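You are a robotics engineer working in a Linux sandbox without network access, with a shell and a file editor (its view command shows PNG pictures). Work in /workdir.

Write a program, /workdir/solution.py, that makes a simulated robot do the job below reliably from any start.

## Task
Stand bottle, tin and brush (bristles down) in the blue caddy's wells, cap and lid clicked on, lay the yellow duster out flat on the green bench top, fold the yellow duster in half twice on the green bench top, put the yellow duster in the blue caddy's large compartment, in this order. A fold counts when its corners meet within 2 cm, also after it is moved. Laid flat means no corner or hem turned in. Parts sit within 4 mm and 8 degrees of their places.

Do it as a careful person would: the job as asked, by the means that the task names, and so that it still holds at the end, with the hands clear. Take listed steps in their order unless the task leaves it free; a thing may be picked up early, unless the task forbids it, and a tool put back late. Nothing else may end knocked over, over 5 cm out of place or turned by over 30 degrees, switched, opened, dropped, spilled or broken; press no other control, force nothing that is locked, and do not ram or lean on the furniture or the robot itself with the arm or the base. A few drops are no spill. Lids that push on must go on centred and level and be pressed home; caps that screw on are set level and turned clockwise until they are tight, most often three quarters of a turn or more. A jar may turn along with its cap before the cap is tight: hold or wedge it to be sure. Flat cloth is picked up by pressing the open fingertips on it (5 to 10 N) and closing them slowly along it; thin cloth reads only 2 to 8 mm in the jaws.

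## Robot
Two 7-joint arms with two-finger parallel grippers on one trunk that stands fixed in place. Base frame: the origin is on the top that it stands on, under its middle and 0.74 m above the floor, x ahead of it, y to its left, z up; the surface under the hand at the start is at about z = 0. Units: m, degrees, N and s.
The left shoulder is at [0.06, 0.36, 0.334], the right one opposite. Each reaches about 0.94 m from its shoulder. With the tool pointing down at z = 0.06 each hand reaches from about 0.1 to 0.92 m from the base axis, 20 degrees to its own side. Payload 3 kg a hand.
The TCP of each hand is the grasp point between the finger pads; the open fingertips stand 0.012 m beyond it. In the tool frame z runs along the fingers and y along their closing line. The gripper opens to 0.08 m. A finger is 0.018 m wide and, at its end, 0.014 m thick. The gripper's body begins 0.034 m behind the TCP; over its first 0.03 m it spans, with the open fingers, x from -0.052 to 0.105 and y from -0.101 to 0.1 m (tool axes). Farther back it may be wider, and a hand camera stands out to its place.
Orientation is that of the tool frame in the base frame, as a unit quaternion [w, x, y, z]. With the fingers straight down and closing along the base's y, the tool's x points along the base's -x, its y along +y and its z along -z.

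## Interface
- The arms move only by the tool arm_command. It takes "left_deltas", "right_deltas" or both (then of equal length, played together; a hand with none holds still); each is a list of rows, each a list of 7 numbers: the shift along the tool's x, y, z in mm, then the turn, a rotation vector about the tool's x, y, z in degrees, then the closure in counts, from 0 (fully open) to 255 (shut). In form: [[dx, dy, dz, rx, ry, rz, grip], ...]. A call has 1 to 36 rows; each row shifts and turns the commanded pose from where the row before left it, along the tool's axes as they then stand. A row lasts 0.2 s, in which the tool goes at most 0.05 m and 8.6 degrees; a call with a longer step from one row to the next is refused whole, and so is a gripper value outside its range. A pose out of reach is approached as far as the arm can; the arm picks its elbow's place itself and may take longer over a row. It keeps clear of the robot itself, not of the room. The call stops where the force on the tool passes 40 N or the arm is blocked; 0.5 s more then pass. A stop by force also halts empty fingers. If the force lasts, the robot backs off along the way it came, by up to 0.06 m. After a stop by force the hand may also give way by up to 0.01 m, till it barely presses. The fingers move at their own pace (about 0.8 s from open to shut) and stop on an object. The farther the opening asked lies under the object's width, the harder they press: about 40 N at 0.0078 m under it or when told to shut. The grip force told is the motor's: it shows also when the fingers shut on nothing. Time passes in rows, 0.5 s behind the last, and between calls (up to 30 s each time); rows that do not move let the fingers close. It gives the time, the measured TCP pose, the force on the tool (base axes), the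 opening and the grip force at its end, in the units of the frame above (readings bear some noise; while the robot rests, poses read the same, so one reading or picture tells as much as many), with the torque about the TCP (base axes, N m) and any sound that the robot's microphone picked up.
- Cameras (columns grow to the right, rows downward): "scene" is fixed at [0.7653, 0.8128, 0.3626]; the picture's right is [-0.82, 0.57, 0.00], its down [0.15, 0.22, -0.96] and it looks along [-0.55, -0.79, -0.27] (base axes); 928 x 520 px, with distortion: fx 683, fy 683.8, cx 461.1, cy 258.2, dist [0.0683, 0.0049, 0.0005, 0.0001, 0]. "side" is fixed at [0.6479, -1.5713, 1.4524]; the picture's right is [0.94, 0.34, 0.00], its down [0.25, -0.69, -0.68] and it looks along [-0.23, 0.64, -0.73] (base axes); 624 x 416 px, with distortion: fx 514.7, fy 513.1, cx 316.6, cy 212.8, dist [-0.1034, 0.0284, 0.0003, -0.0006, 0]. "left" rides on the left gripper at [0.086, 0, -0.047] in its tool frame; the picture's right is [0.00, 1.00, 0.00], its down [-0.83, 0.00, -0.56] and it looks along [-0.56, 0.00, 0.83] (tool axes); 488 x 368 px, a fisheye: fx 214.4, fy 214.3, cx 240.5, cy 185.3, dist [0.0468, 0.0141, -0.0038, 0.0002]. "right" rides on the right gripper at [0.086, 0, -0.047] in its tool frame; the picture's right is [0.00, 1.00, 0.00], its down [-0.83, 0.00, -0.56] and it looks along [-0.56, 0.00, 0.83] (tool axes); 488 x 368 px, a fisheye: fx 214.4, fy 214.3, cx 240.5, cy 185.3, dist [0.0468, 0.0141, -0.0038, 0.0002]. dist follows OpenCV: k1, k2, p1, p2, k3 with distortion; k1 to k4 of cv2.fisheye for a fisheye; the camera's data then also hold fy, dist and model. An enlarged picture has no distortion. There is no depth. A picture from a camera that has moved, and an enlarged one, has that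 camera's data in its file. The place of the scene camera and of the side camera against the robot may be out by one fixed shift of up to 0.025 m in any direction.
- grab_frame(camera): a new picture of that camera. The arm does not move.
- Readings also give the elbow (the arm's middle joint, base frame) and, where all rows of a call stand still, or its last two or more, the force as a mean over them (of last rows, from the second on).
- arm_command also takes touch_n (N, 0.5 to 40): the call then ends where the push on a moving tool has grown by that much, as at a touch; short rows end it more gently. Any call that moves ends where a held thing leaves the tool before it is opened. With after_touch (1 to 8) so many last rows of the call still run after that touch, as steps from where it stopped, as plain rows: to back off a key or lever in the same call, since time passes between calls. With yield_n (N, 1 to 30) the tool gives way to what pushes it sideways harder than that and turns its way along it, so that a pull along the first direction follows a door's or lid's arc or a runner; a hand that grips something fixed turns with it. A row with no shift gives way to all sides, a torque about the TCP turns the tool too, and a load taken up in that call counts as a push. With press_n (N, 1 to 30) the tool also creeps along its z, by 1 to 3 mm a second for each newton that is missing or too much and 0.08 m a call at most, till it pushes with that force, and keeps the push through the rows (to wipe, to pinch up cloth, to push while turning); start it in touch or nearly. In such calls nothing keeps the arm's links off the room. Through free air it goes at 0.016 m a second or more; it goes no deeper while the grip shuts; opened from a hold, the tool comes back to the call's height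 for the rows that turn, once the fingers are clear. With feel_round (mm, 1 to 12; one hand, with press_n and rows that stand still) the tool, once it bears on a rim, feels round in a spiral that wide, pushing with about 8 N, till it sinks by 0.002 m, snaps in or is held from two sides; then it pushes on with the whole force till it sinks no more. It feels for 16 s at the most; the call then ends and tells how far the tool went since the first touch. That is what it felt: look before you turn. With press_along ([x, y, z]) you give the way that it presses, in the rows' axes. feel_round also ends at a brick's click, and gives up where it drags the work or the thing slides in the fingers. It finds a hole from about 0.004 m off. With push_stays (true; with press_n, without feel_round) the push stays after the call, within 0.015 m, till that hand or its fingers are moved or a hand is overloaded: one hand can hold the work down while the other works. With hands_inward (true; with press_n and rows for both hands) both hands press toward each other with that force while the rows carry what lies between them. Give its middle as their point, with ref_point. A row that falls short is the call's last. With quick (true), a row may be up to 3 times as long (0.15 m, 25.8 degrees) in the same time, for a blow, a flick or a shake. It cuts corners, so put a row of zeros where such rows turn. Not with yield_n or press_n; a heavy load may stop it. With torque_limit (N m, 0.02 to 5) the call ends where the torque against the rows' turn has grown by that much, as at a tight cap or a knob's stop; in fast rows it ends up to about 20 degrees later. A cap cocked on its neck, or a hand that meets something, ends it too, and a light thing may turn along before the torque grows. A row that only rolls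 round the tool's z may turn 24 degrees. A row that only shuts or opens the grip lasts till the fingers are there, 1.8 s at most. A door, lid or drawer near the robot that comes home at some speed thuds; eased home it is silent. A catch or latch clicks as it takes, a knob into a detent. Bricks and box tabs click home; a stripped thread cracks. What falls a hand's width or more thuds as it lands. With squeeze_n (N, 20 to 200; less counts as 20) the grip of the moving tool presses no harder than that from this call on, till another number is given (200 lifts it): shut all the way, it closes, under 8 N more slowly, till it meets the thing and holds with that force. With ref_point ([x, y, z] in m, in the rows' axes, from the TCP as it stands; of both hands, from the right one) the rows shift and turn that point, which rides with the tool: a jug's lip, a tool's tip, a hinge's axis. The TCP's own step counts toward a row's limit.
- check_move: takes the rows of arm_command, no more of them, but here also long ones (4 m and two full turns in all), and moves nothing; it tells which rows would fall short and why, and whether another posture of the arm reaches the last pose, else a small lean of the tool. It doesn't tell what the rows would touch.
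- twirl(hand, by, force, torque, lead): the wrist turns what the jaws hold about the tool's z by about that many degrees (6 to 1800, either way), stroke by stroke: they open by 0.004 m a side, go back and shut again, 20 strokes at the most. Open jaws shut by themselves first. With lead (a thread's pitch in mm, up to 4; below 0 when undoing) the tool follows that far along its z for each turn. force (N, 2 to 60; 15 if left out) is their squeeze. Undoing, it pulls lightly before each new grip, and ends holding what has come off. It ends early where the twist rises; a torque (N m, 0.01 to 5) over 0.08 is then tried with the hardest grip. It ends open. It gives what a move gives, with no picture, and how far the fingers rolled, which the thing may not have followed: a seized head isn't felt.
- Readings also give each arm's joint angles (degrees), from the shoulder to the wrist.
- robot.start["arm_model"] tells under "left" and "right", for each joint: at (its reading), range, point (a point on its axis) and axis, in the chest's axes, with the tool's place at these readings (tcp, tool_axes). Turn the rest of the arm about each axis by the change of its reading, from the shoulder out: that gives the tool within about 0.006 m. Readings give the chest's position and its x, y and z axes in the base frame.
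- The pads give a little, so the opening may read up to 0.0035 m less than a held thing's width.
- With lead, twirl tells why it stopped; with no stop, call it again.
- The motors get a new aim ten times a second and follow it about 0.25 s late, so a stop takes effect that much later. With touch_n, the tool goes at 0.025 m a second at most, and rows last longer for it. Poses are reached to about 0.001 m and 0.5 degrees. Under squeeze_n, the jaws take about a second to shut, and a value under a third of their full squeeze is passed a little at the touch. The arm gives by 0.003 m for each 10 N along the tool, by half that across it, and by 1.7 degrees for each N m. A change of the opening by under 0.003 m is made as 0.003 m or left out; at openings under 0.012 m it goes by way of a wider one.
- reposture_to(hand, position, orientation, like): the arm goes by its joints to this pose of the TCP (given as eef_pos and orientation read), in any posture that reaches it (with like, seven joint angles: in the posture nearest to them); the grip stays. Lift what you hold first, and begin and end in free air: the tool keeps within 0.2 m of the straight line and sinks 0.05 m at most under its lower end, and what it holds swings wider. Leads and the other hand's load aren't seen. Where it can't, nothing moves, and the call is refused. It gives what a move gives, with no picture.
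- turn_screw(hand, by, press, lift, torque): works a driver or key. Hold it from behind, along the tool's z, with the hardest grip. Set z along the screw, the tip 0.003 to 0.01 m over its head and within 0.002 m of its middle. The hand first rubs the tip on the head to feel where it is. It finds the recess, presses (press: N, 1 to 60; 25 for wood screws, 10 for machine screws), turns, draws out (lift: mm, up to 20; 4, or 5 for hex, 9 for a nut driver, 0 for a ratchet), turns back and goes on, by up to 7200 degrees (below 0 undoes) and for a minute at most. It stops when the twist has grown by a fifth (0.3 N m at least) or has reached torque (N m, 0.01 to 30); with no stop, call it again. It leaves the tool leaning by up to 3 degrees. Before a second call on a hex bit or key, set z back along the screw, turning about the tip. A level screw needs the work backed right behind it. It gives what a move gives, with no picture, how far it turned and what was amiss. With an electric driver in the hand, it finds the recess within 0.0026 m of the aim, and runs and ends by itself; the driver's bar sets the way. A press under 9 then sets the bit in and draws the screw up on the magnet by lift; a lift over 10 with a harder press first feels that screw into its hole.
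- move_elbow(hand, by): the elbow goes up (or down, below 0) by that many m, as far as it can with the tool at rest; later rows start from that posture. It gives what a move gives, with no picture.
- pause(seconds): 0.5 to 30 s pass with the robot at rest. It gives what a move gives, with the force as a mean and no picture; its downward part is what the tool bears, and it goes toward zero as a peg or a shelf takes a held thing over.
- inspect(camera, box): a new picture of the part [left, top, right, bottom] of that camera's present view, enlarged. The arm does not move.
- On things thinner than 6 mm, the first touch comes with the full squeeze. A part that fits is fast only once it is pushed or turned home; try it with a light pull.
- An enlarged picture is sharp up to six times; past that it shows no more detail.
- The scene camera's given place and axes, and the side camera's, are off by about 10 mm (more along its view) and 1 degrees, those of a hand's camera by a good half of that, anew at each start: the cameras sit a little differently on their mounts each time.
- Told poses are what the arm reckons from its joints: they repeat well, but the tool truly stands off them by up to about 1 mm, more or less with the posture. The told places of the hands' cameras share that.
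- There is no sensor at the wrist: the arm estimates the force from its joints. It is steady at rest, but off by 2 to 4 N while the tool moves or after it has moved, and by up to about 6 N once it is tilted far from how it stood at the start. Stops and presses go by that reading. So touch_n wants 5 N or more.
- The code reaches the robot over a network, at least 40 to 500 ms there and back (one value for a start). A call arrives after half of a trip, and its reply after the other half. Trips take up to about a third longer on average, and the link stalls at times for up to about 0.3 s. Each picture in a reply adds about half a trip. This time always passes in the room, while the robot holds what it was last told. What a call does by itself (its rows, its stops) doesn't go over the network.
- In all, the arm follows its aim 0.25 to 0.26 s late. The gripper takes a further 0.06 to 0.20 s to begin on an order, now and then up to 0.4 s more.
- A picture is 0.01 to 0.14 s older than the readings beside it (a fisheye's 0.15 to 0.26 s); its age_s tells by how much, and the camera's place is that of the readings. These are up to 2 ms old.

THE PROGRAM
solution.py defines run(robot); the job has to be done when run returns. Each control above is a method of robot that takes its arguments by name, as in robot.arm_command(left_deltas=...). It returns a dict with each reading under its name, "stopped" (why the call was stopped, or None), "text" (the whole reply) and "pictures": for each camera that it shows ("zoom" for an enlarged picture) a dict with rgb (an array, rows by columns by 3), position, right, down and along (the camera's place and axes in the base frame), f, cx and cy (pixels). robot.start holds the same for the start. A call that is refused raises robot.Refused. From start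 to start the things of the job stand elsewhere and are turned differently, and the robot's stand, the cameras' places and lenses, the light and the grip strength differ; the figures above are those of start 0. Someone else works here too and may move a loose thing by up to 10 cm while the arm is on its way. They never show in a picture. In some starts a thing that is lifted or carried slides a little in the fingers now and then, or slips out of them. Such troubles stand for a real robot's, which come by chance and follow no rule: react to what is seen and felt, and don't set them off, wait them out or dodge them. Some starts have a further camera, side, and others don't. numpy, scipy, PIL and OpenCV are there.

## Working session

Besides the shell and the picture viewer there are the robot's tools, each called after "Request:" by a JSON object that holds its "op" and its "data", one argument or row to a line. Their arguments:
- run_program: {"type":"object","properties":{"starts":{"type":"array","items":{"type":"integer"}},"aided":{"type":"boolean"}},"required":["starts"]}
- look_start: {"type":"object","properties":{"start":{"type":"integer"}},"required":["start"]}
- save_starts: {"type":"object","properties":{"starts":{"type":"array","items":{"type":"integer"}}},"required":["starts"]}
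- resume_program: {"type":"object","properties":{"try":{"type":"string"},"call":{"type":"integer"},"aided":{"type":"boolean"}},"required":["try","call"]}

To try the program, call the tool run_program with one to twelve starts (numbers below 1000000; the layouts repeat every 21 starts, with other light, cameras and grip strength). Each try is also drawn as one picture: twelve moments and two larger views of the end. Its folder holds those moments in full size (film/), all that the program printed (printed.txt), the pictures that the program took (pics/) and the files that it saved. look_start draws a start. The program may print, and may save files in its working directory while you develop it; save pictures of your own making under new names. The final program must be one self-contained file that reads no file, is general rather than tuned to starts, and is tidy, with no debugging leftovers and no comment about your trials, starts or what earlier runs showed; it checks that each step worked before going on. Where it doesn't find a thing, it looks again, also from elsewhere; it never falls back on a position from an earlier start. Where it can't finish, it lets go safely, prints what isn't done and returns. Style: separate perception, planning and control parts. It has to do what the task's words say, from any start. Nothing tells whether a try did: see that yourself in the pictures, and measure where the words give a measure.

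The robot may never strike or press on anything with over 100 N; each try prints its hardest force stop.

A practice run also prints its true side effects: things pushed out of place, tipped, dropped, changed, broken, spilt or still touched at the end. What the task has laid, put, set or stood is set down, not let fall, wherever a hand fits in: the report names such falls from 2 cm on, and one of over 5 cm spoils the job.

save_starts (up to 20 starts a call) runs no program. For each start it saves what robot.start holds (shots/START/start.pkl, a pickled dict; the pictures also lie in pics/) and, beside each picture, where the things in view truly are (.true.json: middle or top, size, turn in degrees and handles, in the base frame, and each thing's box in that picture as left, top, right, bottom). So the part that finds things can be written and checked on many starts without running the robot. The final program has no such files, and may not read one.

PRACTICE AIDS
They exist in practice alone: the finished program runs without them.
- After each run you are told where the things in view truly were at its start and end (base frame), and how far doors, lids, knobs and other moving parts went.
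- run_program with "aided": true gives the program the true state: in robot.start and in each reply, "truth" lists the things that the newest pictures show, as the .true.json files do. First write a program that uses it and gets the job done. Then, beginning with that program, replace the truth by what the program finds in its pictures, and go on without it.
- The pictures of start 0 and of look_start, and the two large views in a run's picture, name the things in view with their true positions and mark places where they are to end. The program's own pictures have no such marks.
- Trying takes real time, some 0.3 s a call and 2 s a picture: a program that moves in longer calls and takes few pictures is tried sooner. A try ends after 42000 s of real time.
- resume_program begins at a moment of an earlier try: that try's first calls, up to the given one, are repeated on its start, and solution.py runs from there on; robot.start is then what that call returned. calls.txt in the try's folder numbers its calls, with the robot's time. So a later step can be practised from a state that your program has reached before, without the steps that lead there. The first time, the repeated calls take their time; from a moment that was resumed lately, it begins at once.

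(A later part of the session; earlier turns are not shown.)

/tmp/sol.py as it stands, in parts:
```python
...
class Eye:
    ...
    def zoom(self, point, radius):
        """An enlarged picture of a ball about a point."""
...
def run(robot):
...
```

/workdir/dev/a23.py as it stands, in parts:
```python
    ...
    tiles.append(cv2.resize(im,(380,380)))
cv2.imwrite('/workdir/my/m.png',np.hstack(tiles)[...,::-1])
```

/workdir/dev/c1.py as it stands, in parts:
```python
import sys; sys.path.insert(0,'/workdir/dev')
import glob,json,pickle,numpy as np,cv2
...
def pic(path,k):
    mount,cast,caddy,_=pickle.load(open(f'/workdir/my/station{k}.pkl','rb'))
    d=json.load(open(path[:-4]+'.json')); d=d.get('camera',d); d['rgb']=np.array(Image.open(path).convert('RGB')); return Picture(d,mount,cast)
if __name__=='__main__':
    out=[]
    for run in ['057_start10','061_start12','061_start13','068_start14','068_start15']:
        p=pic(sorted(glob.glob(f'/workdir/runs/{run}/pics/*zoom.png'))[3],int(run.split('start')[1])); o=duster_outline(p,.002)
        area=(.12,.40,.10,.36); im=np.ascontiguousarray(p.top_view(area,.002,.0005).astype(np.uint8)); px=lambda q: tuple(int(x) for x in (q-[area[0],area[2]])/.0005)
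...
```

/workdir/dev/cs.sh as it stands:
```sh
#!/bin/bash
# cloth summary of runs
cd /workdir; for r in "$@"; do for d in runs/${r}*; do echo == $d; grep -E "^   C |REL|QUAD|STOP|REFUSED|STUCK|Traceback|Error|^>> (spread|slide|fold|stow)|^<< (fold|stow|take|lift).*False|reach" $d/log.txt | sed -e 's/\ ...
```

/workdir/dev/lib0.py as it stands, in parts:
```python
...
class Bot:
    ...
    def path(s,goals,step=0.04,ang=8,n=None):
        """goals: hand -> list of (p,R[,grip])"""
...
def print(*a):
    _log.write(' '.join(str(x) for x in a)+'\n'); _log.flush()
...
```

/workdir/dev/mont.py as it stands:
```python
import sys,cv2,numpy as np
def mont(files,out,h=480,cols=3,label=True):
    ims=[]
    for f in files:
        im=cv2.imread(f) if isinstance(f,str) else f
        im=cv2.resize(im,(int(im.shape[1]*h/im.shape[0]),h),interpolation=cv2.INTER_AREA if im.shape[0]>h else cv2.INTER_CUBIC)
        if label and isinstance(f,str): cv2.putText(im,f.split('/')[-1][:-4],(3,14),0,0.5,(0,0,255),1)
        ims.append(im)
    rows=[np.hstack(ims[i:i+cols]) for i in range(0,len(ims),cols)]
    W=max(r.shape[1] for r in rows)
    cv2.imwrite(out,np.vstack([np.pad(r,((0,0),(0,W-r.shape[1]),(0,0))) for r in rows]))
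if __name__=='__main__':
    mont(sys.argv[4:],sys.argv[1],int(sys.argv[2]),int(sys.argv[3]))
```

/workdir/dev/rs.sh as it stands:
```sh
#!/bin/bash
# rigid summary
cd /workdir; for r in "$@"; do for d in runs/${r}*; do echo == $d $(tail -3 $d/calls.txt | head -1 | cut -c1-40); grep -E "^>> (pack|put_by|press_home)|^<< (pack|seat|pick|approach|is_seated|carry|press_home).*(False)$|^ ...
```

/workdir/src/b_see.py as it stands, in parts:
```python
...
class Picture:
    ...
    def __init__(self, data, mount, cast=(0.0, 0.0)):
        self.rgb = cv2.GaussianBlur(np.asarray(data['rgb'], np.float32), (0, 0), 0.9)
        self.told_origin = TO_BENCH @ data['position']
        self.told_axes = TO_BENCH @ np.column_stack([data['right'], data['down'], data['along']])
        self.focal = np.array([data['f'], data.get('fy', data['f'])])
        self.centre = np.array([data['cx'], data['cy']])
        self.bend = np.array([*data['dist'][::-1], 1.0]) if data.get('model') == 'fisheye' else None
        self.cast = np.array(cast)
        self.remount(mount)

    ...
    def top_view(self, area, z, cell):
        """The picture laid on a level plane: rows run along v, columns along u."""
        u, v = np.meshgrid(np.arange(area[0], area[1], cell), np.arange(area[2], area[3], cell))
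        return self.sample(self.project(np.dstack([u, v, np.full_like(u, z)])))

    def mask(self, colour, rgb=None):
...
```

```bash
cd /workdir && bash dev/rs.sh 093 && bash dev/cs.sh 093 | grep -v "changed by as much" | grep -v "it sank"
```

```text
== runs/093_start25 384 603.8 s arm_command
>> pack bottle)|>> pack tin)|>> pack brush)|>> pack cap)|>> press_home cap|     * heard : snap|>> pack lid)|  #109 check right hand would fall short: row 3, 4 (row 3: the arm would meet the robot's body; shor|     STOP stopped in row 3 (right hand): the force on the tool passed its limit at 40 N (the reading|<< pick  False|     * heard : snap|>> press_home lid|     STOP stopped in row 1 (left hand): the held thing left the tool; the commanded pose is now the |  #190 check left hand would fall short: row 6 (row 6: the arm would meet the other arm; short by 0.|  #205 check left hand would fall short: row 5 (row 5: the arm would meet the other arm; short by 0.|  #242 check left hand would fall short: row 5, 6 (row 5: the arm would meet the other arm; short by|     STOP stopped in row 5 (right hand): the force on the tool passed its limit at 40 N (the reading|     STOP stopped in row 4 (right hand): the force on the tool passed its limit at 40 N (the reading|     STOP stopped in row 8 (left hand): the held thing left the tool; the commanded pose is now the |
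Stopped, since the duster could not be laid flat. Not done: lay out, fold and stow the duster.
== runs/093_start26 418 754.7 s arm_command
>> pack bottle)|>> pack tin)|>> pack brush)|>> pack cap)|     * heard : snap|>> press_home cap|>> pack lid)|     * heard : snap|>> press_home lid|     STOP stopped in row 1 (left hand): the force on the tool passed its limit at 40 N (the readings|     STOP stopped in row 1 (right hand): the held thing left the tool; the commanded pose is now the|     STOP stopped in row 7 (right hand): the held thing left the tool; the commanded pose is now the|     STOP stopped in row 7 (right hand): the held thing left the tool; the commanded pose is now the|  #229 check left hand would fall short: row 5, 6 (row 5: the arm would meet the other arm; short by|     STOP stopped in row 3 (left hand): the force on the tool passed its limit at 40 N (the readings|     STOP stopped in row 1 (left hand): the force on the tool passed its limit at 40 N (the readings|     STOP stopped in row 5 (left hand): the force on the tool passed its limit at 40 N (the readings|  #339 check left hand would fall short: row 5, 6 (row 5: the arm would meet the other arm; short by|     STOP stopped in row 7 (right hand): the arm was blocked; the commanded pose is now the measured|  #346 check left hand would fall short: row 5, 6 (row 5: the arm would meet the other arm; short by|     STOP stopped in row 16 (left hand): the held thing left the tool; the commanded pose is now the|     STOP stopped in row 3 (right hand): the force on the tool passed its limit at 42 N (the reading|  #369 check left hand would fall short: row 8 (row 8: the arm would meet the other arm; short by 0.|     STOP stopped in row 9 (right hand): the force on the tool passed its limit at 40 N (the reading|
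Stopped, since the duster could not be laid flat. Not done: lay out, fold and stow the duster.
== runs/093_start27 412 688.8 s arm_command
>> pack bottle)|>> pack tin)|>> pack brush)|>> pack cap)|     * heard : snap|>> press_home cap|>> pack lid)|     * heard : snap|>> press_home lid|     STOP stopped in row 1 (right hand): the held thing left the tool; the commanded pose is now the|  REFUSED reposture_to it found no way there; nothing moved|     STOP stopped in row 7 (right hand): the held thing left the tool; the commanded pose is now the|  #244 check left hand would fall short: row 5 (row 5: the arm would meet the other arm; short by 0.|     STOP stopped in row 4 (left hand): the force on the tool passed its limit at 40 N (the readings|     STOP stopped in row 3 (right hand): the force on the tool passed its limit at 40 N (the reading|     STOP stopped in row 3 (right hand): the force on the tool passed its limit at 40 N (the reading|     STOP stopped in row 4 (right hand): the force on the tool passed its limit at 40 N (the reading|
Stopped, since the duster could not be laid flat. Not done: lay out, fold and stow the duster.
== runs/093_start28 286 491.6 s grab_frame
>> pack bottle)|>> pack tin)|>> pack brush)|>> pack cap)|  #82 check right hand would fall short: row 3, 4 (row 3: the arm would meet the robot's body; short|  #83 check right hand would fall short: row 4 (row 4: the arm would meet the robot's body; short by|  #84 check right hand would fall short: row 4 (row 4: the arm would meet the robot's body; short by|  #85 check right hand would fall short: row 2 (row 2: the arm would meet the robot's body; short by|  #86 check right hand would fall short: row 2 (row 2: the arm would meet the robot's body; short by|  #87 check right hand would fall short: row 2,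 3, 4 (row 2: the arm would meet the robot's body; sh|     * heard : snap|>> press_home cap|>> pack lid)|     * heard : snap|>> press_home lid|     STOP stopped in row 5 (right hand): the force on the tool passed its limit at 40 N (the reading|     STOP stopped in row 5 (right hand): the force on the tool passed its limit at 40 N (the reading|     STOP stopped in row 5 (right hand): the force on the tool passed its limit at 40 N (the reading|     STOP stopped in row 5 (left hand): the force on the tool passed its limit at 40 N (the readings|
== runs/093_start25
     * right hand out of reach, approached as far as the  : row 4 (row 4: joint 5, 6 at its end (1 is at the shoulder); short by 0.007 m and 0.0 degre
     STOP stopped in row 3 (right hand): the force on the tool passed its limit at 40 N (the readings are from
   C  [[322, 148, 1], [218, 187, 1], [221, 206, 13], [343, 308, 1]] open 0.25 top 0.068
   QUAD [191. 160. 112. 131.] dent 59 skew -10
>> spread
   C  [[455, 418, 1], [462, 142, 1], [167, 130, 1], [174, 404, 1]] open 0.93 top 0.015
   QUAD [292. 279. 276. 278.] dent 6 skew 12
>> slide
   C  [[453, 392, 1], [462, 107, 1], [168, 93, 1], [164, 385, 1]] open 0.98 top 0.012
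   QUAD [290. 284. 287. 288.] dent 7 skew 6
>> fold_once
>> fold_again
   C  [[471, 206, 6], [457, 191, 1], [161, 206, 2], [177, 202, 5]] open 0.5 top 0.018
   QUAD [294. 144. 293. 135.] dent 15 skew 15
     STOP stopped in row 1 (left hand): the held thing left the tool; the commanded pose is now the measured o
>> stow
   REL  [[-4, -4, -5, 13], [23, -1, -9, -12], [3, 0, -3, -1]] at [0.163 0.206 0.005] max3 39 max2 39
   QUAD [144. 148. 119. 158.] dent 10 skew -9
<< stow  False
   REL  [[-4, -4, -5, 13], [23, -1, -9, -12], [3, 0, -3, -1]] at [0.163 0.206 0.005] max3 39 max2 39
   QUAD [147. 150. 120. 162.] dent 12 skew -5
>> spread
   C  [[168, 429, 1], [429, 437, 8], [445, 143, 1], [225, 180, 2]] open 0.9 top 0.029
   QUAD [233. 294. 260. 289.] dent 36 skew -25
>> spread
   C  [[182, 333, 1], [175, 100, 12], [465, 98, 12], [453, 360, 20]] open 0.91 top 0.026
   QUAD [295. 271. 280. 262.] dent 25 skew -1
>> spread
   C  [[165, 159, 1], [173, 371, 7], [461, 362, 4], [443, 182, 1]] open 0.85 top 0.018
   QUAD [291. 229. 297. 249.] dent 19 skew 15
>> spread
   C  [[175, 317, 1], [182, 98, 1], [441, 86, 1], [457, 346, 19]] open 0.83 top 0.028
   QUAD [294. 242. 297. 230.] dent 20 skew 4
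>> spread
   C  [[194, 409, 1], [180, 164, 7], [472, 148, 7], [466, 404, 14]] open 0.89 top 0.028
   QUAD [295. 261. 281. 259.] dent 19 skew -19
>> slide
   C  [[192, 402, 1], [179, 108, 4], [472, 94, 8], [477, 370, 17]] open 0.99 top 0.017
   QUAD [293. 281. 288. 292.] dent 12 skew -13
>> spread
   C  [[209, 368, 1], [182, 117, 1], [471, 99, 7], [453, 337, 21]] open 0.82 top 0.03
   QUAD [289. 263. 247. 262.] dent 20 skew -34
>> spread
   C  [[168, 149, 3], [175, 382, 15], [462, 378, 3], [462, 158, 1]] open 0.87 top 0.018
   QUAD [293. 250. 294. 261.] dent 10 skew 16
>> slide
   C  [[169, 91, 2], [175, 325, 15], [462, 321, 3], [462, 100, 1]] open 0.87 top 0.018
   QUAD [291. 247. 297. 260.] dent 10 skew 14
>> spread
   C  [[198, 348, 1], [175, 93, 1], [457, 84, 1], [435, 269, 1]] open 0.84 top 0.021
   QUAD [283. 254. 228. 263.] dent 46 skew -34
>> spread
     STOP stopped in row 5 (right hand): the force on the tool passed its limit at 40 N (the readings are from
<< take  False
   C  [[192, 375, 1], [168, 86, 8], [457, 84, 1], [434, 270, 1]] open 0.89 top 0.019
   QUAD [290. 255. 224. 288.] dent 48 skew -37
>> spread
     STOP stopped in row 4 (right hand): the force on the tool passed its limit at 40 N (the readings are from
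<< take  False
   C  [[192, 375, 1], [166, 86, 8], [455, 81, 1], [434, 270, 1]] open 0.89 top 0.019
   QUAD [289. 257. 225. 290.] dent 47 skew -36
>> spread
   C  [[204, 116, 9], [175, 368, 28], [455, 371, 3], [491, 178, 1]] open 0.84 top 0.029
   QUAD [300. 226. 285. 268.] dent 13 skew 3
>> spread
   C  [[177, 102, 16], [193, 391, 14], [482, 368, 10], [458, 112, 1]] open 0.94 top 0.017
   QUAD [287. 267. 295. 297.] dent 7 skew 18
>> slide
   C  [[173, 146, 16], [192, 437, 11], [482, 413, 6], [459, 131, 1]] open 0.97 top 0.016
   QUAD [291. 282. 291. 298.] dent 6 skew 9
>> spread
     * left hand out of reach, approached as far as the a : row 14 (row 14: the arm would meet the other arm; short by 0.031 m and 0.0 degrees)
   C  [[174, 167, 14], [177, 404, 4], [466, 409, 4], [461, 157, 1]] open 0.81 top 0.03
   QUAD [291. 251. 291. 238.] dent 17 skew 9
>> spread
   C  [[181, 399, 14], [211, 147, 5], [504, 183, 6], [463, 374, 3]] open 0.81 top 0.019
   QUAD [296. 235. 289. 260.] dent 14 skew -24
>> spread
     STOP stopped in row 8 (left hand): the held thing left the tool; the commanded pose is now the measured o
384 603.8 s arm_command
== runs/093_start26
     * right hand out of reach, approached as far as the  : row 4 (row 4: joint 5, 6 at its end (1 is at the shoulder); short by 0.008 m and 0.0 degre
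   C  [[322, 148, 1], [218, 187, 1], [221, 206, 13], [343, 308, 1]] open 0.25 top 0.068
   QUAD [190. 160. 111. 132.] dent 58 skew -9
>> spread
   C  [[457, 417, 1], [460, 133, 1], [165, 125, 1], [168, 409, 4]] open 0.96 top 0.015
   QUAD [292. 280. 284. 281.] dent 8 skew 12
>> slide
   C  [[455, 393, 2], [459, 101, 1], [166, 93, 1], [164, 383, 1]] open 0.98 top 0.01
   QUAD [290. 288. 290. 287.] dent 5 skew 9
>> slide
   C  [[457, 392, 1], [462, 100, 1], [165, 93, 1], [162, 388, 1]] open 1.0 top 0.009
   QUAD [293. 289. 292. 291.] dent 5 skew 2
>> fold_once
     STOP stopped in row 1 (left hand): the force on the tool passed its limit at 40 N (the readings are from 
>> fold_again
   C  [[467, 194, 1], [459, 192, 6], [162, 206, 4], [173, 204, 4]] open 0.51 top 0.012
   QUAD [303. 142. 296. 132.] dent 7 skew 6
     STOP stopped in row 1 (right hand): the held thing left the tool; the commanded pose is now the measured 
>> stow
   REL  [[-2, -9, 0, 11], [2, 1, -1, -3], [9, -3, -3, -2]] at [0.166 0.202 0.005] max3 20 max2 20
   QUAD [148. 149. 145. 144.] dent 3 skew -7
     STOP stopped in row 7 (right hand): the held thing left the tool; the commanded pose is now the measured 
   REL  [[8, -7, -4, 4], [3, 6, -1, -8], [9, -2, -4, -3]] at [0.533 0.24  0.012] max3 19 max2 18
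   QUAD [150. 143. 132. 151.] dent 11 skew 0
     STOP stopped in row 7 (right hand): the held thing left the tool; the commanded pose is now the measured 
   REL  [[7, -7, -4, 4], [2, 7, -1, -8], [9, -2, -4, -4]] at [0.54  0.237 0.012] max3 18 max2 18
   QUAD [155. 141. 134. 145.] dent 11 skew -3
<< take  False
   REL  [[8, -8, -4, 4], [2, 6, -1, -8], [9, -2, -4, -4]] at [0.528 0.239 0.012] max3 20 max2 18
   QUAD [150. 142. 137. 151.] dent 8 skew -3
<< stow  False
   REL  [[8, -8, -4, 4], [2, 6, -1, -8], [9, -2, -4, -4]] at [0.528 0.239 0.012] max3 20 max2 18
   QUAD [154. 144. 139. 154.] dent 9 skew -3
>> spread
   C  [[356, 322, 22], [318, 296, 14], [386, 187, 11], [392, 204, 12]] open 0.36 top 0.034
   QUAD [140. 206. 136. 209.] dent 13 skew -15
>> spread
   C  [[310, 183, 21], [293, 190, 25], [450, 233, 3], [442, 252, 13]] open 0.4 top 0.047
   QUAD [267. 148. 192. 143.] dent 19 skew 44
>> spread
     STOP stopped in row 3 (left hand): the force on the tool passed its limit at 40 N (the readings are from 
<< take  False
   C  [[312, 182, 20], [294, 188, 24], [453, 227, 3], [444, 247, 13]] open 0.41 top 0.047
   QUAD [275. 150. 193. 140.] dent 24 skew 46
>> spread
   C  [[167, 308, 6], [194, 348, 1], [477, 306, 1], [459, 267, 1]] open 0.5 top 0.032
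   QUAD [294. 154. 276. 128.] dent 18 skew 11
>> spread
   C  [[175, 103, 1], [286, 357, 29], [439, 392, 1], [461, 110, 1]] open 0.76 top 0.03
   QUAD [293. 277. 207. 262.] dent 22 skew 49
>> spread
   C  [[459, 125, 2], [183, 187, 1], [180, 419, 1], [456, 421, 1]] open 0.88 top 0.027
   QUAD [282. 292. 279. 253.] dent 19 skew -26
>> slide
   C  [[460, 69, 9], [183, 128, 1], [177, 366, 1], [466, 366, 1]] open 0.91 top 0.024
   QUAD [283. 298. 286. 263.] dent 19 skew -24
>> spread
   C  [[457, 108, 1], [185, 137, 6], [133, 352, 1], [421, 391, 3]] open 0.89 top 0.019
   QUAD [284. 281. 289. 245.] dent 12 skew -26
>> spread
     STOP stopped in row 1 (left hand): the force on the tool passed its limit at 40 N (the readings are from 
     * left hand out of reach, approached as far as the a : row 3 (row 3: the arm would meet the other arm; short by 0.009 m and 0.0 degrees)
<< take  False
   C  [[460, 121, 1], [178, 137, 1], [135, 360, 6], [416, 397, 5]] open 0.89 top 0.019
   QUAD [287. 277. 286. 250.] dent 11 skew -27
>> slide
     STOP stopped in row 5 (left hand): the force on the tool passed its limit at 40 N (the readings are from 
   C  [[460, 121, 1], [178, 137, 1], [134, 363, 1], [420, 397, 1]] open 0.89 top 0.019
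   QUAD [288. 276. 285. 253.] dent 10 skew -24
>> spread
     * left hand out of reach, approached as far as the a : row 7 (row 7: the arm would meet the other arm; short by 0.033 m and 1.0 degrees)
     * left hand out of reach, approached as far as the a : row 3 (row 3: the arm would meet the other arm; short by 0.014 m and 0.0 degrees)
   C  [[466, 185, 1], [180, 171, 1], [173, 161, 8], [464, 181, 14]] open 0.51 top 0.015
   QUAD [301. 142. 297. 142.] dent 4 skew 2
>> spread
     STOP stopped in row 7 (right hand): the arm was blocked; the commanded pose is now the measured one
<< take  False
   C  [[466, 185, 1], [180, 171, 1], [173, 161, 8], [464, 181, 14]] open 0.51 top 0.015
   QUAD [301. 143. 296. 142.] dent 4 skew 2
>> spread
     STOP stopped in row 16 (left hand): the held thing left the tool; the commanded pose is now the measured 
   C  [[376, 40, 10], [340, 128, 30], [399, 383, 11], [432, 136, 33]] open 0.39 top 0.054
   QUAD [125. 316.   2. 345.] dent 70 skew 31
>> spread
     STOP stopped in row 3 (right hand): the force on the tool passed its limit at 42 N (the readings are from
<< take  False
   C  [[376, 40, 10], [340, 128, 30], [399, 383, 11], [432, 136, 33]] open 0.39 top 0.054
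   QUAD [130. 314.   3. 345.] dent 70 skew 33
>> spread
   C  [[257, 103, 1], [313, 209, 3], [330, 414, 9], [293, 160, 26]] open 0.38 top 0.039
   QUAD [ 93. 330.  21. 314.] dent 77 skew -17
>> spread
   C  [[495, 245, 36], [423, 147, 24], [175, 120, 18], [301, 303, 1]] open 0.54 top 0.036
   QUAD [284. 171. 246. 217.] dent 41 skew 71
>> spread
     STOP stopped in row 9 (right hand): the force on the tool passed its limit at 40 N (the readings are from
   C  [[194, 197, 1], [329, 241, 1], [448, 400, 24], [190, 388, 3]] open 0.55 top 0.033
   QUAD [203. 200. 284. 222.] dent 36 skew 47
>> spread
<< take  False
418 754.7 s arm_command
== runs/093_start27
   C  [[322, 148, 1], [218, 187, 1], [221, 206, 13], [343, 308, 1]] open 0.25 top 0.068
   QUAD [191. 160. 111. 131.] dent 58 skew -10
>> spread
   C  [[449, 412, 1], [453, 147, 1], [157, 147, 1], [200, 401, 12]] open 0.9 top 0.021
   QUAD [292. 273. 257. 255.] dent 17 skew 24
>> slide
   C  [[455, 381, 1], [452, 91, 1], [158, 89, 1], [174, 382, 13]] open 0.97 top 0.013
   QUAD [290. 288. 284. 291.] dent 6 skew 9
>> slide
   C  [[455, 380, 1], [453, 90, 1], [158, 90, 1], [170, 383, 12]] open 0.98 top 0.012
   QUAD [293. 288. 289. 293.] dent 6 skew 3
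>> fold_once
>> fold_again
   C  [[468, 198, 2], [464, 194, 3], [168, 194, 5], [187, 211, 1]] open 0.5 top 0.016
   QUAD [294. 145. 297. 145.] dent 4 skew 7
     * left hand out of reach, approached as far as the a : row 7 (row 7: the arm would meet the other arm; short by 0.025 m and 0.0 degrees)
<< take  False
   C  [[468, 198, 2], [464, 194, 3], [168, 194, 5], [187, 211, 1]] open 0.5 top 0.016
   QUAD [295. 144. 298. 145.] dent 4 skew 7
     STOP stopped in row 1 (right hand): the held thing left the tool; the commanded pose is now the measured 
<< lift_end  False
  REFUSED reposture_to it found no way there; nothing moved
   C  [[467, 196, 6], [474, 197, 12], [177, 192, 4], [194, 209, 1]] open 0.5 top 0.014
   QUAD [297. 145. 296. 144.] dent 3 skew -1
>> stow
   REL  [[-5, -10, 0, 15], [-5, -3, -5, 13], [5, -1, -3, -3]] at [0.176 0.198 0.004] max3 30 max2 30
   QUAD [144. 150. 145. 144.] dent 3 skew -2
     STOP stopped in row 7 (right hand): the held thing left the tool; the commanded pose is now the measured 
   REL  [[5, -5, -2, 3], [0, 4, -3, -1], [4, 2, -2, -3]] at [0.534 0.242 0.008] max3 11 max2 11
   QUAD [147. 147. 135. 146.] dent 6 skew 2
<< take  False
   REL  [[4, -5, -1, 2], [0, 5, -3, -1], [4, 2, -2, -3]] at [0.522 0.244 0.008] max3 11 max2 10
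   QUAD [147. 148. 138. 146.] dent 5 skew 2
<< take  False
   REL  [[5, -6, -2, 3], [0, 5, -4, -1], [4, 2, -2, -3]] at [0.511 0.239 0.008] max3 12 max2 12
   QUAD [151. 144. 138. 146.] dent 6 skew 3
<< stow  False
   REL  [[5, -6, -2, 3], [0, 5, -4, -1], [4, 2, -2, -3]] at [0.511 0.239 0.008] max3 12 max2 12
   QUAD [154. 147. 140. 149.] dent 6 skew 3
>> spread
   C  [[385, 341, 6], [380, 330, 5], [393, 199, 7], [396, 206, 1]] open 0.38 top 0.023
   QUAD [144. 213. 141. 216.] dent 14 skew -10
>> spread
     STOP stopped in row 4 (left hand): the force on the tool passed its limit at 40 N (the readings are from 
   C  [[281, 110, 3], [315, 330, 8], [447, 105, 1], [418, 129, 18]] open 0.43 top 0.032
   QUAD [234. 254. 170. 112.] dent 50 skew -5
>> spread
   C  [[459, 177, 5], [184, 107, 1], [210, 375, 1], [479, 291, 16]] open 0.72 top 0.031
   QUAD [277. 199. 276. 272.] dent 20 skew 6
>> spread
     * left hand out of reach, approached as far as the a : row 12 (row 12: the arm would meet the other arm; short by 0.014 m and 1.0 degrees)
   C  [[472, 163, 1], [184, 194, 4], [180, 414, 1], [462, 386, 14]] open 0.76 top 0.028
   QUAD [291. 229. 284. 217.] dent 14 skew -37
>> spread
   C  [[455, 439, 10], [182, 368, 5], [161, 157, 6], [453, 158, 1]] open 0.89 top 0.019
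   QUAD [288. 289. 287. 251.] dent 18 skew 33
>> slide
   C  [[462, 383, 11], [178, 390, 9], [161, 98, 5], [450, 100, 1]] open 0.98 top 0.015
   QUAD [286. 295. 290. 292.] dent 10 skew 13
>> spread
   C  [[458, 102, 14], [180, 86, 13], [142, 367, 1], [431, 383, 13]] open 0.96 top 0.015
   QUAD [286. 294. 287. 282.] dent 11 skew -16
>> slide
   C  [[463, 134, 13], [179, 108, 6], [144, 398, 1], [431, 414, 13]] open 0.98 top 0.015
   QUAD [289. 290. 290. 290.] dent 7 skew -14
>> slide
   C  [[464, 136, 11], [173, 108, 7], [144, 400, 1], [434, 419, 13]] open 1.0 top 0.014
   QUAD [296. 290. 293. 292.] dent 8 skew -2
>> spread
   C  [[466, 142, 1], [457, 425, 13], [173, 421, 9], [183, 138, 1]] open 0.95 top 0.017
   QUAD [291. 284. 287. 279.] dent 13 skew 0
>> slide
   C  [[465, 105, 6], [465, 384, 14], [177, 392, 11], [187, 110, 1]] open 0.96 top 0.017
   QUAD [280. 281. 291. 294.] dent 15 skew -5
>> spread
<< take  False
   C  [[462, 106, 11], [452, 380, 20], [179, 391, 11], [187, 109, 1]] open 0.94 top 0.021
   QUAD [289. 280. 278. 281.] dent 19 skew -12
>> spread
<< take  False
   C  [[462, 101, 15], [456, 378, 17], [179, 391, 11], [187, 109, 1]] open 0.93 top 0.019
   QUAD [289. 284. 281. 281.] dent 18 skew -16
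>> spread
     STOP stopped in row 3 (right hand): the force on the tool passed its limit at 40 N (the readings are from
<< take  False
   C  [[462, 101, 15], [456, 378, 17], [179, 391, 11], [187, 109, 1]] open 0.93 top 0.019
   QUAD [289. 282. 283. 282.] dent 18 skew -15
>> spread
     STOP stopped in row 3 (right hand): the force on the tool passed its limit at 40 N (the readings are from
<< take  False
   C  [[462, 101, 15], [456, 378, 17], [179, 391, 11], [187, 109, 1]] open 0.93 top 0.019
   QUAD [290. 283. 283. 281.] dent 19 skew -16
>> spread
     STOP stopped in row 4 (right hand): the force on the tool passed its limit at 40 N (the readings are from
<< take  False
   C  [[461, 100, 15], [456, 378, 17], [179, 391, 11], [187, 109, 1]] open 0.93 top 0.019
   QUAD [289. 284. 282. 283.] dent 19 skew -16
>> spread
   C  [[325, 106, 11], [325, 366, 13], [302, 496, 1], [262, 304, 1]] open 0.39 top 0.032
   QUAD [ 32. 387. 155. 285.] dent 34 skew 63
>> spread
412 688.8 s arm_command
== runs/093_start28
     * right hand out of reach, approached as far as the  : row 4 (row 4: joint 5, 6 at its end (1 is at the shoulder); short by 0.007 m and 0.0 degre
   C  [[322, 148, 1], [218, 187, 1], [221, 206, 13], [343, 308, 1]] open 0.25 top 0.068
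   QUAD [189. 160. 114. 130.] dent 59 skew -10
>> spread
   C  [[459, 416, 1], [438, 130, 1], [144, 148, 3], [192, 415, 14]] open 0.93 top 0.02
   QUAD [292. 283. 266. 270.] dent 18 skew 36
>> slide
   C  [[460, 378, 1], [438, 84, 1], [145, 100, 3], [172, 387, 6]] open 0.98 top 0.015
   QUAD [290. 292. 283. 287.] dent 5 skew 16
>> slide
     STOP stopped in row 5 (right hand): the force on the tool passed its limit at 40 N (the readings are from
   C  [[460, 378, 1], [438, 84, 1], [145, 100, 3], [173, 387, 4]] open 0.98 top 0.013
   QUAD [291. 291. 283. 287.] dent 5 skew 15
>> slide
     STOP stopped in row 5 (right hand): the force on the tool passed its limit at 40 N (the readings are from
   C  [[460, 378, 1], [438, 84, 1], [145, 100, 3], [173, 387, 4]] open 0.98 top 0.013
   QUAD [291. 291. 284. 286.] dent 5 skew 14
>> slide
     STOP stopped in row 5 (right hand): the force on the tool passed its limit at 40 N (the readings are from
   C  [[460, 378, 1], [438, 84, 1], [145, 100, 3], [172, 387, 4]] open 0.98 top 0.013
   QUAD [289. 292. 282. 288.] dent 6 skew 16
>> fold_once
     STOP stopped in row 5 (left hand): the force on the tool passed its limit at 40 N (the readings are from 
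<< take  False
<< fold_once  False
   C  [[462, 373, 1], [438, 88, 1], [146, 103, 3], [173, 383, 5]] open 0.97 top 0.014
   QUAD [290. 283. 287. 281.] dent 5 skew 16
>> spread
     * left hand out of reach, approached as far as the a : row 10 (row 10: the arm would meet the other arm; short by 0.014 m and 0.0 degrees)
     * left hand out of reach, approached as far as the a : row 2 (row 2: the arm would meet the other arm; short by 0.019 m and 0.0 degrees)
   C  [[460, 130, 3], [459, 269, 7], [176, 245, 22], [180, 127, 12]] open 0.63 top 0.032
   QUAD [279. 179. 305. 168.] dent 28 skew 1
>> spread
   C  [[452, 210, 2], [459, 371, 4], [173, 390, 8], [171, 259, 11]] open 0.65 top 0.029
   QUAD [284. 205. 293. 175.] dent 39 skew -20
>> spread
   C  [[485, 327, 1], [466, 94, 1], [176, 97, 2], [192, 339, 1]] open 0.84 top 0.032
   QUAD [294. 232. 291. 241.] dent 10 skew 11
>> spread
   C  [[465, 414, 3], [477, 156, 1], [185, 134, 1], [180, 409, 1]] open 0.92 top 0.016
   QUAD [292. 254. 291. 277.] dent 10 skew -4
>> slide
   C  [[456, 381, 1], [478, 99, 1], [185, 76, 1], [169, 361, 1]] open 0.97 top 0.012
   QUAD [292. 280. 290. 280.] dent 9 skew 2
>> spread
   C  [[466, 385, 1], [467, 110, 4], [179, 101, 2], [175, 382, 1]] open 0.95 top 0.013
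   QUAD [288. 273. 292. 277.] dent 10 skew 2
>> slide
   C  [[466, 428, 1], [469, 141, 1], [174, 137, 1], [176, 429, 1]] open 0.99 top 0.01
   QUAD [292. 285. 287. 289.] dent 4 skew 0
>> fold_once
>> fold_again
   C  [[467, 195, 5], [469, 194, 7], [174, 192, 7], [175, 194, 5]] open 0.5 top 0.014
   QUAD [295. 141. 300. 145.] dent 4 skew -1
>> stow
   REL  [[1, -4, 1, 2], [1, -2, 0, 1], [7, 3, -3, -6]] at [0.173 0.192 0.008] max3 12 max2 6
   QUAD [149. 148. 144. 144.] dent 3 skew -1
   REL  [[5, -3, -2, 0], [1, 1, 0, -2], [6, 4, -4, -6]] at [0.535 0.239 0.012] max3 13 max2 8
   QUAD [148. 143. 143. 143.] dent 3 skew 0
286 491.6 s grab_frame
```

```bash
cd /workdir && for k in 26 27 28; do echo == $k; n=$(grep -n "^>> stow" runs/093_start$k/log.txt | head -1 | cut -d: -f1); sed -n "$n,+48p" runs/093_start$k/log.txt | grep -vE "T duster|grab_frame|inspect" | cut -c1-170; done
```

```text
== 26
>> stow (.)
  #171 t305.0 w763 l [0.1002 0.5404 0.2203] [-35.    0.    0.3] F [ 1. -1.  0.] gap 0.0802 gf 0 q [-111   33  116  152  -39   52  -44]
  #171 t305.0 w763 r [0.2715 0.3161 0.3264] [132.2  20.3  -0.1] F [-1. -1. -2.] gap 0.0794 gf 0 q [ 57   7  -5 109 -11  81 -32]
  #172 t309.4 w769 swing l [0.0998 0.5398 0.2203] [-35.   -0.1  -0.2] F [ 1.  0. -0.] gap 0.0802 gf 0 q [  2 -16   6 155   2  41 -75]
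   REL  [[-2, -9, 0, 11], [2, 1, -1, -3], [9, -3, -3, -2]] at [0.166 0.202 0.005] max3 20 max2 20
   QUAD [[0.159, 0.205], [0.307, 0.196], [0.307, 0.345], [0.162, 0.349]] sides [148. 149. 145. 144.] dent 3 skew -7
   = track_caddy [] None
   = track_caddy [] None
   = in_compartment [] False
>> take (., {right:(0.2960, 0.3108, 0.0210, 90.0056, 0, -2.7000, 0.0380)}, 8)
  #176 t313.1 w776 r [0.2963 0.3121 0.0593] [90.2 -0.3 -2.8] F [-1. -1. -1.] gap 0.0384 gf 0 q [ 52  25  -6 132  14  24 -11]
   = duster_is_gone [] False
  #178 t314.8 w780 r [0.2954 0.3107 0.0215] [90.3 -0.1 -2.8] F [-1.  1. -1.] gap 0.0384 gf 0 q [ 51  31  -4 130  15  20 -12]
  #179 t317.2 w791 r [0.2866 0.3129 0.0155] [90.  -0.2 -2.8] F [-0.  1.  2.] gap 0.0137 gf 1 q [ 51  32  -4 130  15  19 -11]
     STOP stopped in row 7 (right hand): the held thing left the tool; the commanded pose is now the measured 
  #180 t318.7 w797 r [0.2851 0.3123 0.0163] [90.  -0.2 -2.8] F [0. 0. 1.] gap 0.0114 gf 10 q [ 51  32  -4 130  15  19 -11]
<< take  True
  #181 t325.5 w833 r [0.6783 0.3113 0.0325] [90.3  5.1 -5. ] F [-0.  0. -0.] gap 0.0114 gf 10 q [ 15  46  -7  96   9  46 -42]
      T tin [0.6307 0.1358 0.021 ] yaw 14.0 tilt 0
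      T lid [0.6307 0.1358 0.037 ] yaw 6.0 tilt 0
      T caddy [0.6201 0.2383 0.013 ] yaw 135.0 tilt 0
  #182 t327.3 w843 r [0.6824 0.3149 0.0758] [90.3  5.2 -4.9] F [-0.  1. -2.] gap 0.0346 gf 0 q [ 15  41  -8  96   8  50 -42]
  #183 t329.4 w847 l [0.1001 0.5401 0.22  ] [-34.9  -0.1  -0.1] F [ 1. -0.  0.] gap 0.0802 gf 0 q [  2 -16   5 155   2  41 -75]
  #183 t329.4 w847 r [0.6056 0.3422 0.3268] [101.5  19.7  -0. ] F [-2. -0. -2.] gap 0.0802 gf 0 q [ 26  26  -8  81  -9  88 -37]
   REL  [[8, -7, -4, 4], [3, 6, -1, -8], [9, -2, -4, -3]] at [0.533 0.24  0.012] max3 19 max2 18
   QUAD [[0.53, 0.24], [0.675, 0.198], [0.709, 0.337], [0.585, 0.381]] sides [150. 143. 132. 151.] dent 11 skew 0
   = track_caddy [] (0.6195, 0.2385, 0.0000, -0.4723, 0.0000, 0.0000)
   = in_compartment [] False
>> take (., {right:(0.6903, 0.3066, 0.0210, 75.8599, 0, -2.7000, 0.0380)}, 8)
  #187 t332.9 w856 r [0.6905 0.3055 0.0594] [75.9  0.1 -2.8] F [-0. -1. -1.] gap 0.038 gf 0 q [ 15  41  -8 102  13  40 -32]
   = duster_is_gone [] False
  #189 t334.6 w863 r [0.6908 0.3072 0.0214] [75.9  0.1 -2.8] F [-1.  1. -0.] gap 0.038 gf 0 q [ 14  45  -7 100  13  37 -32]
  #190 t337.1 w889 r [0.6824 0.3111 0.0197] [75.7 -0.3 -2.4] F [-1.  0.  1.] gap 0.0148 gf 0 q [ 15  45  -7 101  13  35 -31]
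     STOP stopped in row 7 (right hand): the held thing left the tool; the commanded pose is now the measured 
      T brush [0.5572 0.1358 0.021 ] yaw -46.0 tilt 0
  #191 t338.7 w905 r [0.6802 0.3114 0.0199] [75.6 -0.3 -2.4] F [-1.  0.  1.] gap 0.0118 gf 10 q [ 16  45  -7 101  13  35 -31]
== 27
>> stow (.)
  #186 t323.5 w823 l [0.0999 0.5404 0.2202] [-34.9   0.1   0.4] F [-0. -1.  2.] gap 0.0798 gf 0 q [-107   38  112  151  -45   55  -40]
  #186 t323.5 w823 r [0.2829 0.3136 0.3266] [131.8  20.   -0.1] F [-2.  1.  1.] gap 0.0798 gf 0 q [ 55   6  -4 110 -11  81 -33]
  #187 t327.9 w829 swing l [0.0996 0.5401 0.2198] [-35.2   0.    0.2] F [-0.  0.  1.] gap 0.0798 gf 0 q [  2 -16   5 155   2  42 -75]
   REL  [[-5, -10, 0, 15], [-5, -3, -5, 13], [5, -1, -3, -3]] at [0.176 0.198 0.004] max3 30 max2 30
   QUAD [[0.168, 0.194], [0.312, 0.191], [0.311, 0.341], [0.166, 0.338]] sides [144. 150. 145. 144.] dent 3 skew -2
   = track_caddy [] None
   = track_caddy [] None
   = in_compartment [] False
>> take (., {right:(0.3009, 0.3072, 0.0210, 90.2569, 0, -2.7000, 0.0380)}, 8)
  #191 t331.0 w836 r [0.3014 0.3076 0.0597] [90.1 -0.2 -2.6] F [-1.  1. -0.] gap 0.0378 gf 0 q [ 54  25  -8 132  15  24 -13]
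   = duster_is_gone [] False
  #193 t332.4 w841 r [0.3008 0.3079 0.0214] [90.2 -0.1 -2.7] F [-1. -1.  1.] gap 0.0378 gf 0 q [ 52  30  -6 130  17  20 -14]
  #194 t334.6 w855 r [0.2931 0.3095 0.0156] [90.3 -0.5 -2.9] F [-0.  0.  4.] gap 0.0136 gf 1 q [ 52  32  -5 130  17  19 -14]
     STOP stopped in row 7 (right hand): the held thing left the tool; the commanded pose is now the measured 
  #195 t336.0 w865 r [0.2904 0.3087 0.0164] [90.3 -0.3 -2.8] F [-1.  1.  1.] gap 0.0112 gf 16 q [ 52  31  -5 130  17  19 -14]
<< take  True
  #196 t342.7 w922 r [0.6788 0.3146 0.0318] [90.3  5.  -5.1] F [-0.  0.  0.] gap 0.0112 gf 16 q [ 16  46  -8  95  10  46 -43]
  #197 t344.4 w936 r [0.6826 0.3178 0.0759] [90.3  5.  -5.2] F [-1.  2.  1.] gap 0.0343 gf 0 q [ 16  42  -8  95   9  51 -42]
  #198 t346.3 w941 l [0.1    0.5398 0.2199] [-35.2   0.    0.2] F [-1. -1.  1.] gap 0.0798 gf 0 q [  2 -16   5 155   2  42 -75]
  #198 t346.3 w941 r [0.6055 0.3446 0.3262] [101.9  20.    0.3] F [ 0.  1. -1.] gap 0.0798 gf 0 q [ 29  27 -11  81  -8  88 -38]
  #199 t347.3 w943 swing r [0.606  0.3444 0.3262] [101.9  20.    0.3] F [-0.  1. -0.] gap 0.0798 gf 0 q [ 31  27 -14  81  -6  88 -38]
   REL  [[5, -5, -2, 3], [0, 4, -3, -1], [4, 2, -2, -3]] at [0.534 0.242 0.008] max3 11 max2 11
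   QUAD [[0.53, 0.246], [0.67, 0.201], [0.711, 0.341], [0.582, 0.382]] sides [147. 147. 135. 146.] dent 6 skew 2
   = track_caddy [] (0.6208, 0.2416, 0.0000, 0.6894, 0.0000, 0.0000)
   = in_compartment [] False
>> take (., {right:(0.6932, 0.3110, 0.0210, 73.5307, 0, -2.7000, 0.0380)}, 8)
  #203 t350.1 w954 r [0.6923 0.3101 0.0594] [73.3  0.3 -2.9] F [ 1. -0.  1.] gap 0.0381 gf 0 q [ 19  42 -12 100  17  41 -32]
   = duster_is_gone [] False
  #205 t351.5 w962 r [0.6964 0.3155 0.0365] [74.  -1.4 -1.3] F [-3. -0. 25.] gap 0.0378 gf 0 q [ 19  45 -12 100  17  36 -32]
      T bottle [0.7007 0.145  0.047 ] yaw 145.0 tilt 0
      T cap [0.7007 0.145  0.083 ] yaw 137.0 tilt 0
      T tin [0.6385 0.1435 0.021 ] yaw 6.0 tilt 0
      T lid [0.6385 0.1435 0.036 ] yaw 12.0 tilt 0
      T brush [0.5643 0.14   0.021 ] yaw -44.0 tilt 0
      T caddy [0.6251 0.2461 0.013 ] yaw 136.0 tilt 0
== 28
>> stow (.)
  #273 t467.8 w1800 l [0.0999 0.5396 0.2202] [-35.   -0.   -0.2] F [ 2. -1.  1.] gap 0.0801 gf 0 q [-112   33  117  152  -38   51  -44]
  #273 t467.8 w1800 r [0.2768 0.3124 0.3258] [132.1  20.   -0.4] F [ 0. -1.  1.] gap 0.0801 gf 0 q [ 47   6   4 110 -12  81 -32]
  #274 t472.1 w1813 swing l [0.1002 0.5396 0.2202] [-34.9   0.2  -0.1] F [2. 1. 2.] gap 0.0801 gf 0 q [  1 -16   6 155   2  42 -74]
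   REL  [[1, -4, 1, 2], [1, -2, 0, 1], [7, 3, -3, -6]] at [0.173 0.192 0.008] max3 12 max2 6
   QUAD [[0.167, 0.19], [0.316, 0.194], [0.307, 0.342], [0.164, 0.334]] sides [149. 148. 144. 144.] dent 3 skew -1
   = track_caddy [] None
   = track_caddy [] None
   = in_compartment [] False
>> take (., {right:(0.2988, 0.3072, 0.0210, 93.5634, 0, -2.7000, 0.0380)}, 8)
  #278 t475.4 w1827 r [0.2991 0.3083 0.0595] [93.8 -0.1 -2.7] F [ 2. -1.  1.] gap 0.0382 gf 0 q [ 45  24   0 132   7  24 -11]
   = duster_is_gone [] False
  #280 t476.9 w1835 r [0.2995 0.3069 0.0207] [93.2 -0.1 -2.7] F [ 0. -1.  1.] gap 0.0382 gf 0 q [ 44  30   0 131   8  19 -11]
  #281 t479.0 w1857 r [0.2877 0.3072 0.0153] [93.2 -0.4 -2.7] F [ 4. -3.  5.] gap 0.0138 gf 4 q [ 46  31   0 131   8  18 -10]
  #282 t480.6 w1873 r [0.2858 0.3067 0.0154] [93.3  0.  -2.8] F [ 4. -3.  3.] gap 0.0112 gf 18 q [ 46  31   1 131   8  18 -10]
<< take  True
  #283 t487.5 w1974 r [0.6778 0.3106 0.0321] [92.   4.9 -4.8] F [ 2. -2.  3.] gap 0.0112 gf 16 q [ 11  45  -2  97   4  45 -41]
  #284 t489.4 w2002 r [0.6814 0.3146 0.0768] [92.   5.  -4.7] F [ 0. -0.  1.] gap 0.0341 gf 0 q [ 11  41  -2  97   3  49 -40]
  #285 t491.4 w2007 l [0.0996 0.54   0.22  ] [-35.3  -0.2   0.1] F [ 2. -0.  1.] gap 0.0801 gf 0 q [  2 -16   6 155   3  42 -75]
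  #285 t491.4 w2007 r [0.6059 0.3415 0.3266] [101.5  19.9   0. ] F [-0. -1.  2.] gap 0.0798 gf 0 q [ 22  26  -4  81 -10  89 -36]
   REL  [[5, -3, -2, 0], [1, 1, 0, -2], [6, 4, -4, -6]] at [0.535 0.239 0.012] max3 13 max2 8
   QUAD [[0.53, 0.24], [0.672, 0.2], [0.709, 0.339], [0.571, 0.377]] sides [148. 143. 143. 143.] dent 3 skew 0
   = track_caddy [] (0.6188, 0.2386, 0.0000, -0.0649, 0.0000, 0.0000)
   = in_compartment [] True
<< stow  True
```

```bash
cd /workdir && cat > dev/looks.py <<'E'
import sys,glob,json,numpy as np,cv2
sys.path.insert(0,'/workdir/dev')
from c1 import *
from mont import mont
def looks(run):
    k=int(run.split('start')[1]); out=[]
    for f in sorted(glob.glob(f'/workdir/runs/{run}/pics/*zoom.png'),key=lambda f:int(f.split('/')[-1].split('_')[0])):
        d=json.load(open(f[:-4]+'.json')); d=d.get('camera',d)
        if abs(d['position'][2]-.40)<.012:
            p=pic(f,k)
            if p.mask('yellow').mean()>.12: out.append((f,p))
    return out
if __name__=='__main__':
    L=looks(sys.argv[1]); a,b=int(sys.argv[2]),int(sys.argv[3]); tiles=[]
    for i,(f,p) in list(enumerate(L))[a:b]:
        im=np.ascontiguousarray(p.top_view((.11,.53,.04,.46),.002,.001)[::-1,:,::-1].clip(0,255).astype(np.uint8)); cv2.putText(im,'%d %s'%(i,f.split('/')[-1][:3]),(3,14),0,.5,(0,0,255),1); tiles.append(im)
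    print(len(L)); mont(tiles,'/workdir/my/m.png',400,4)
E
python3 dev/looks.py 093_start25 1 13
```

```text
23
```

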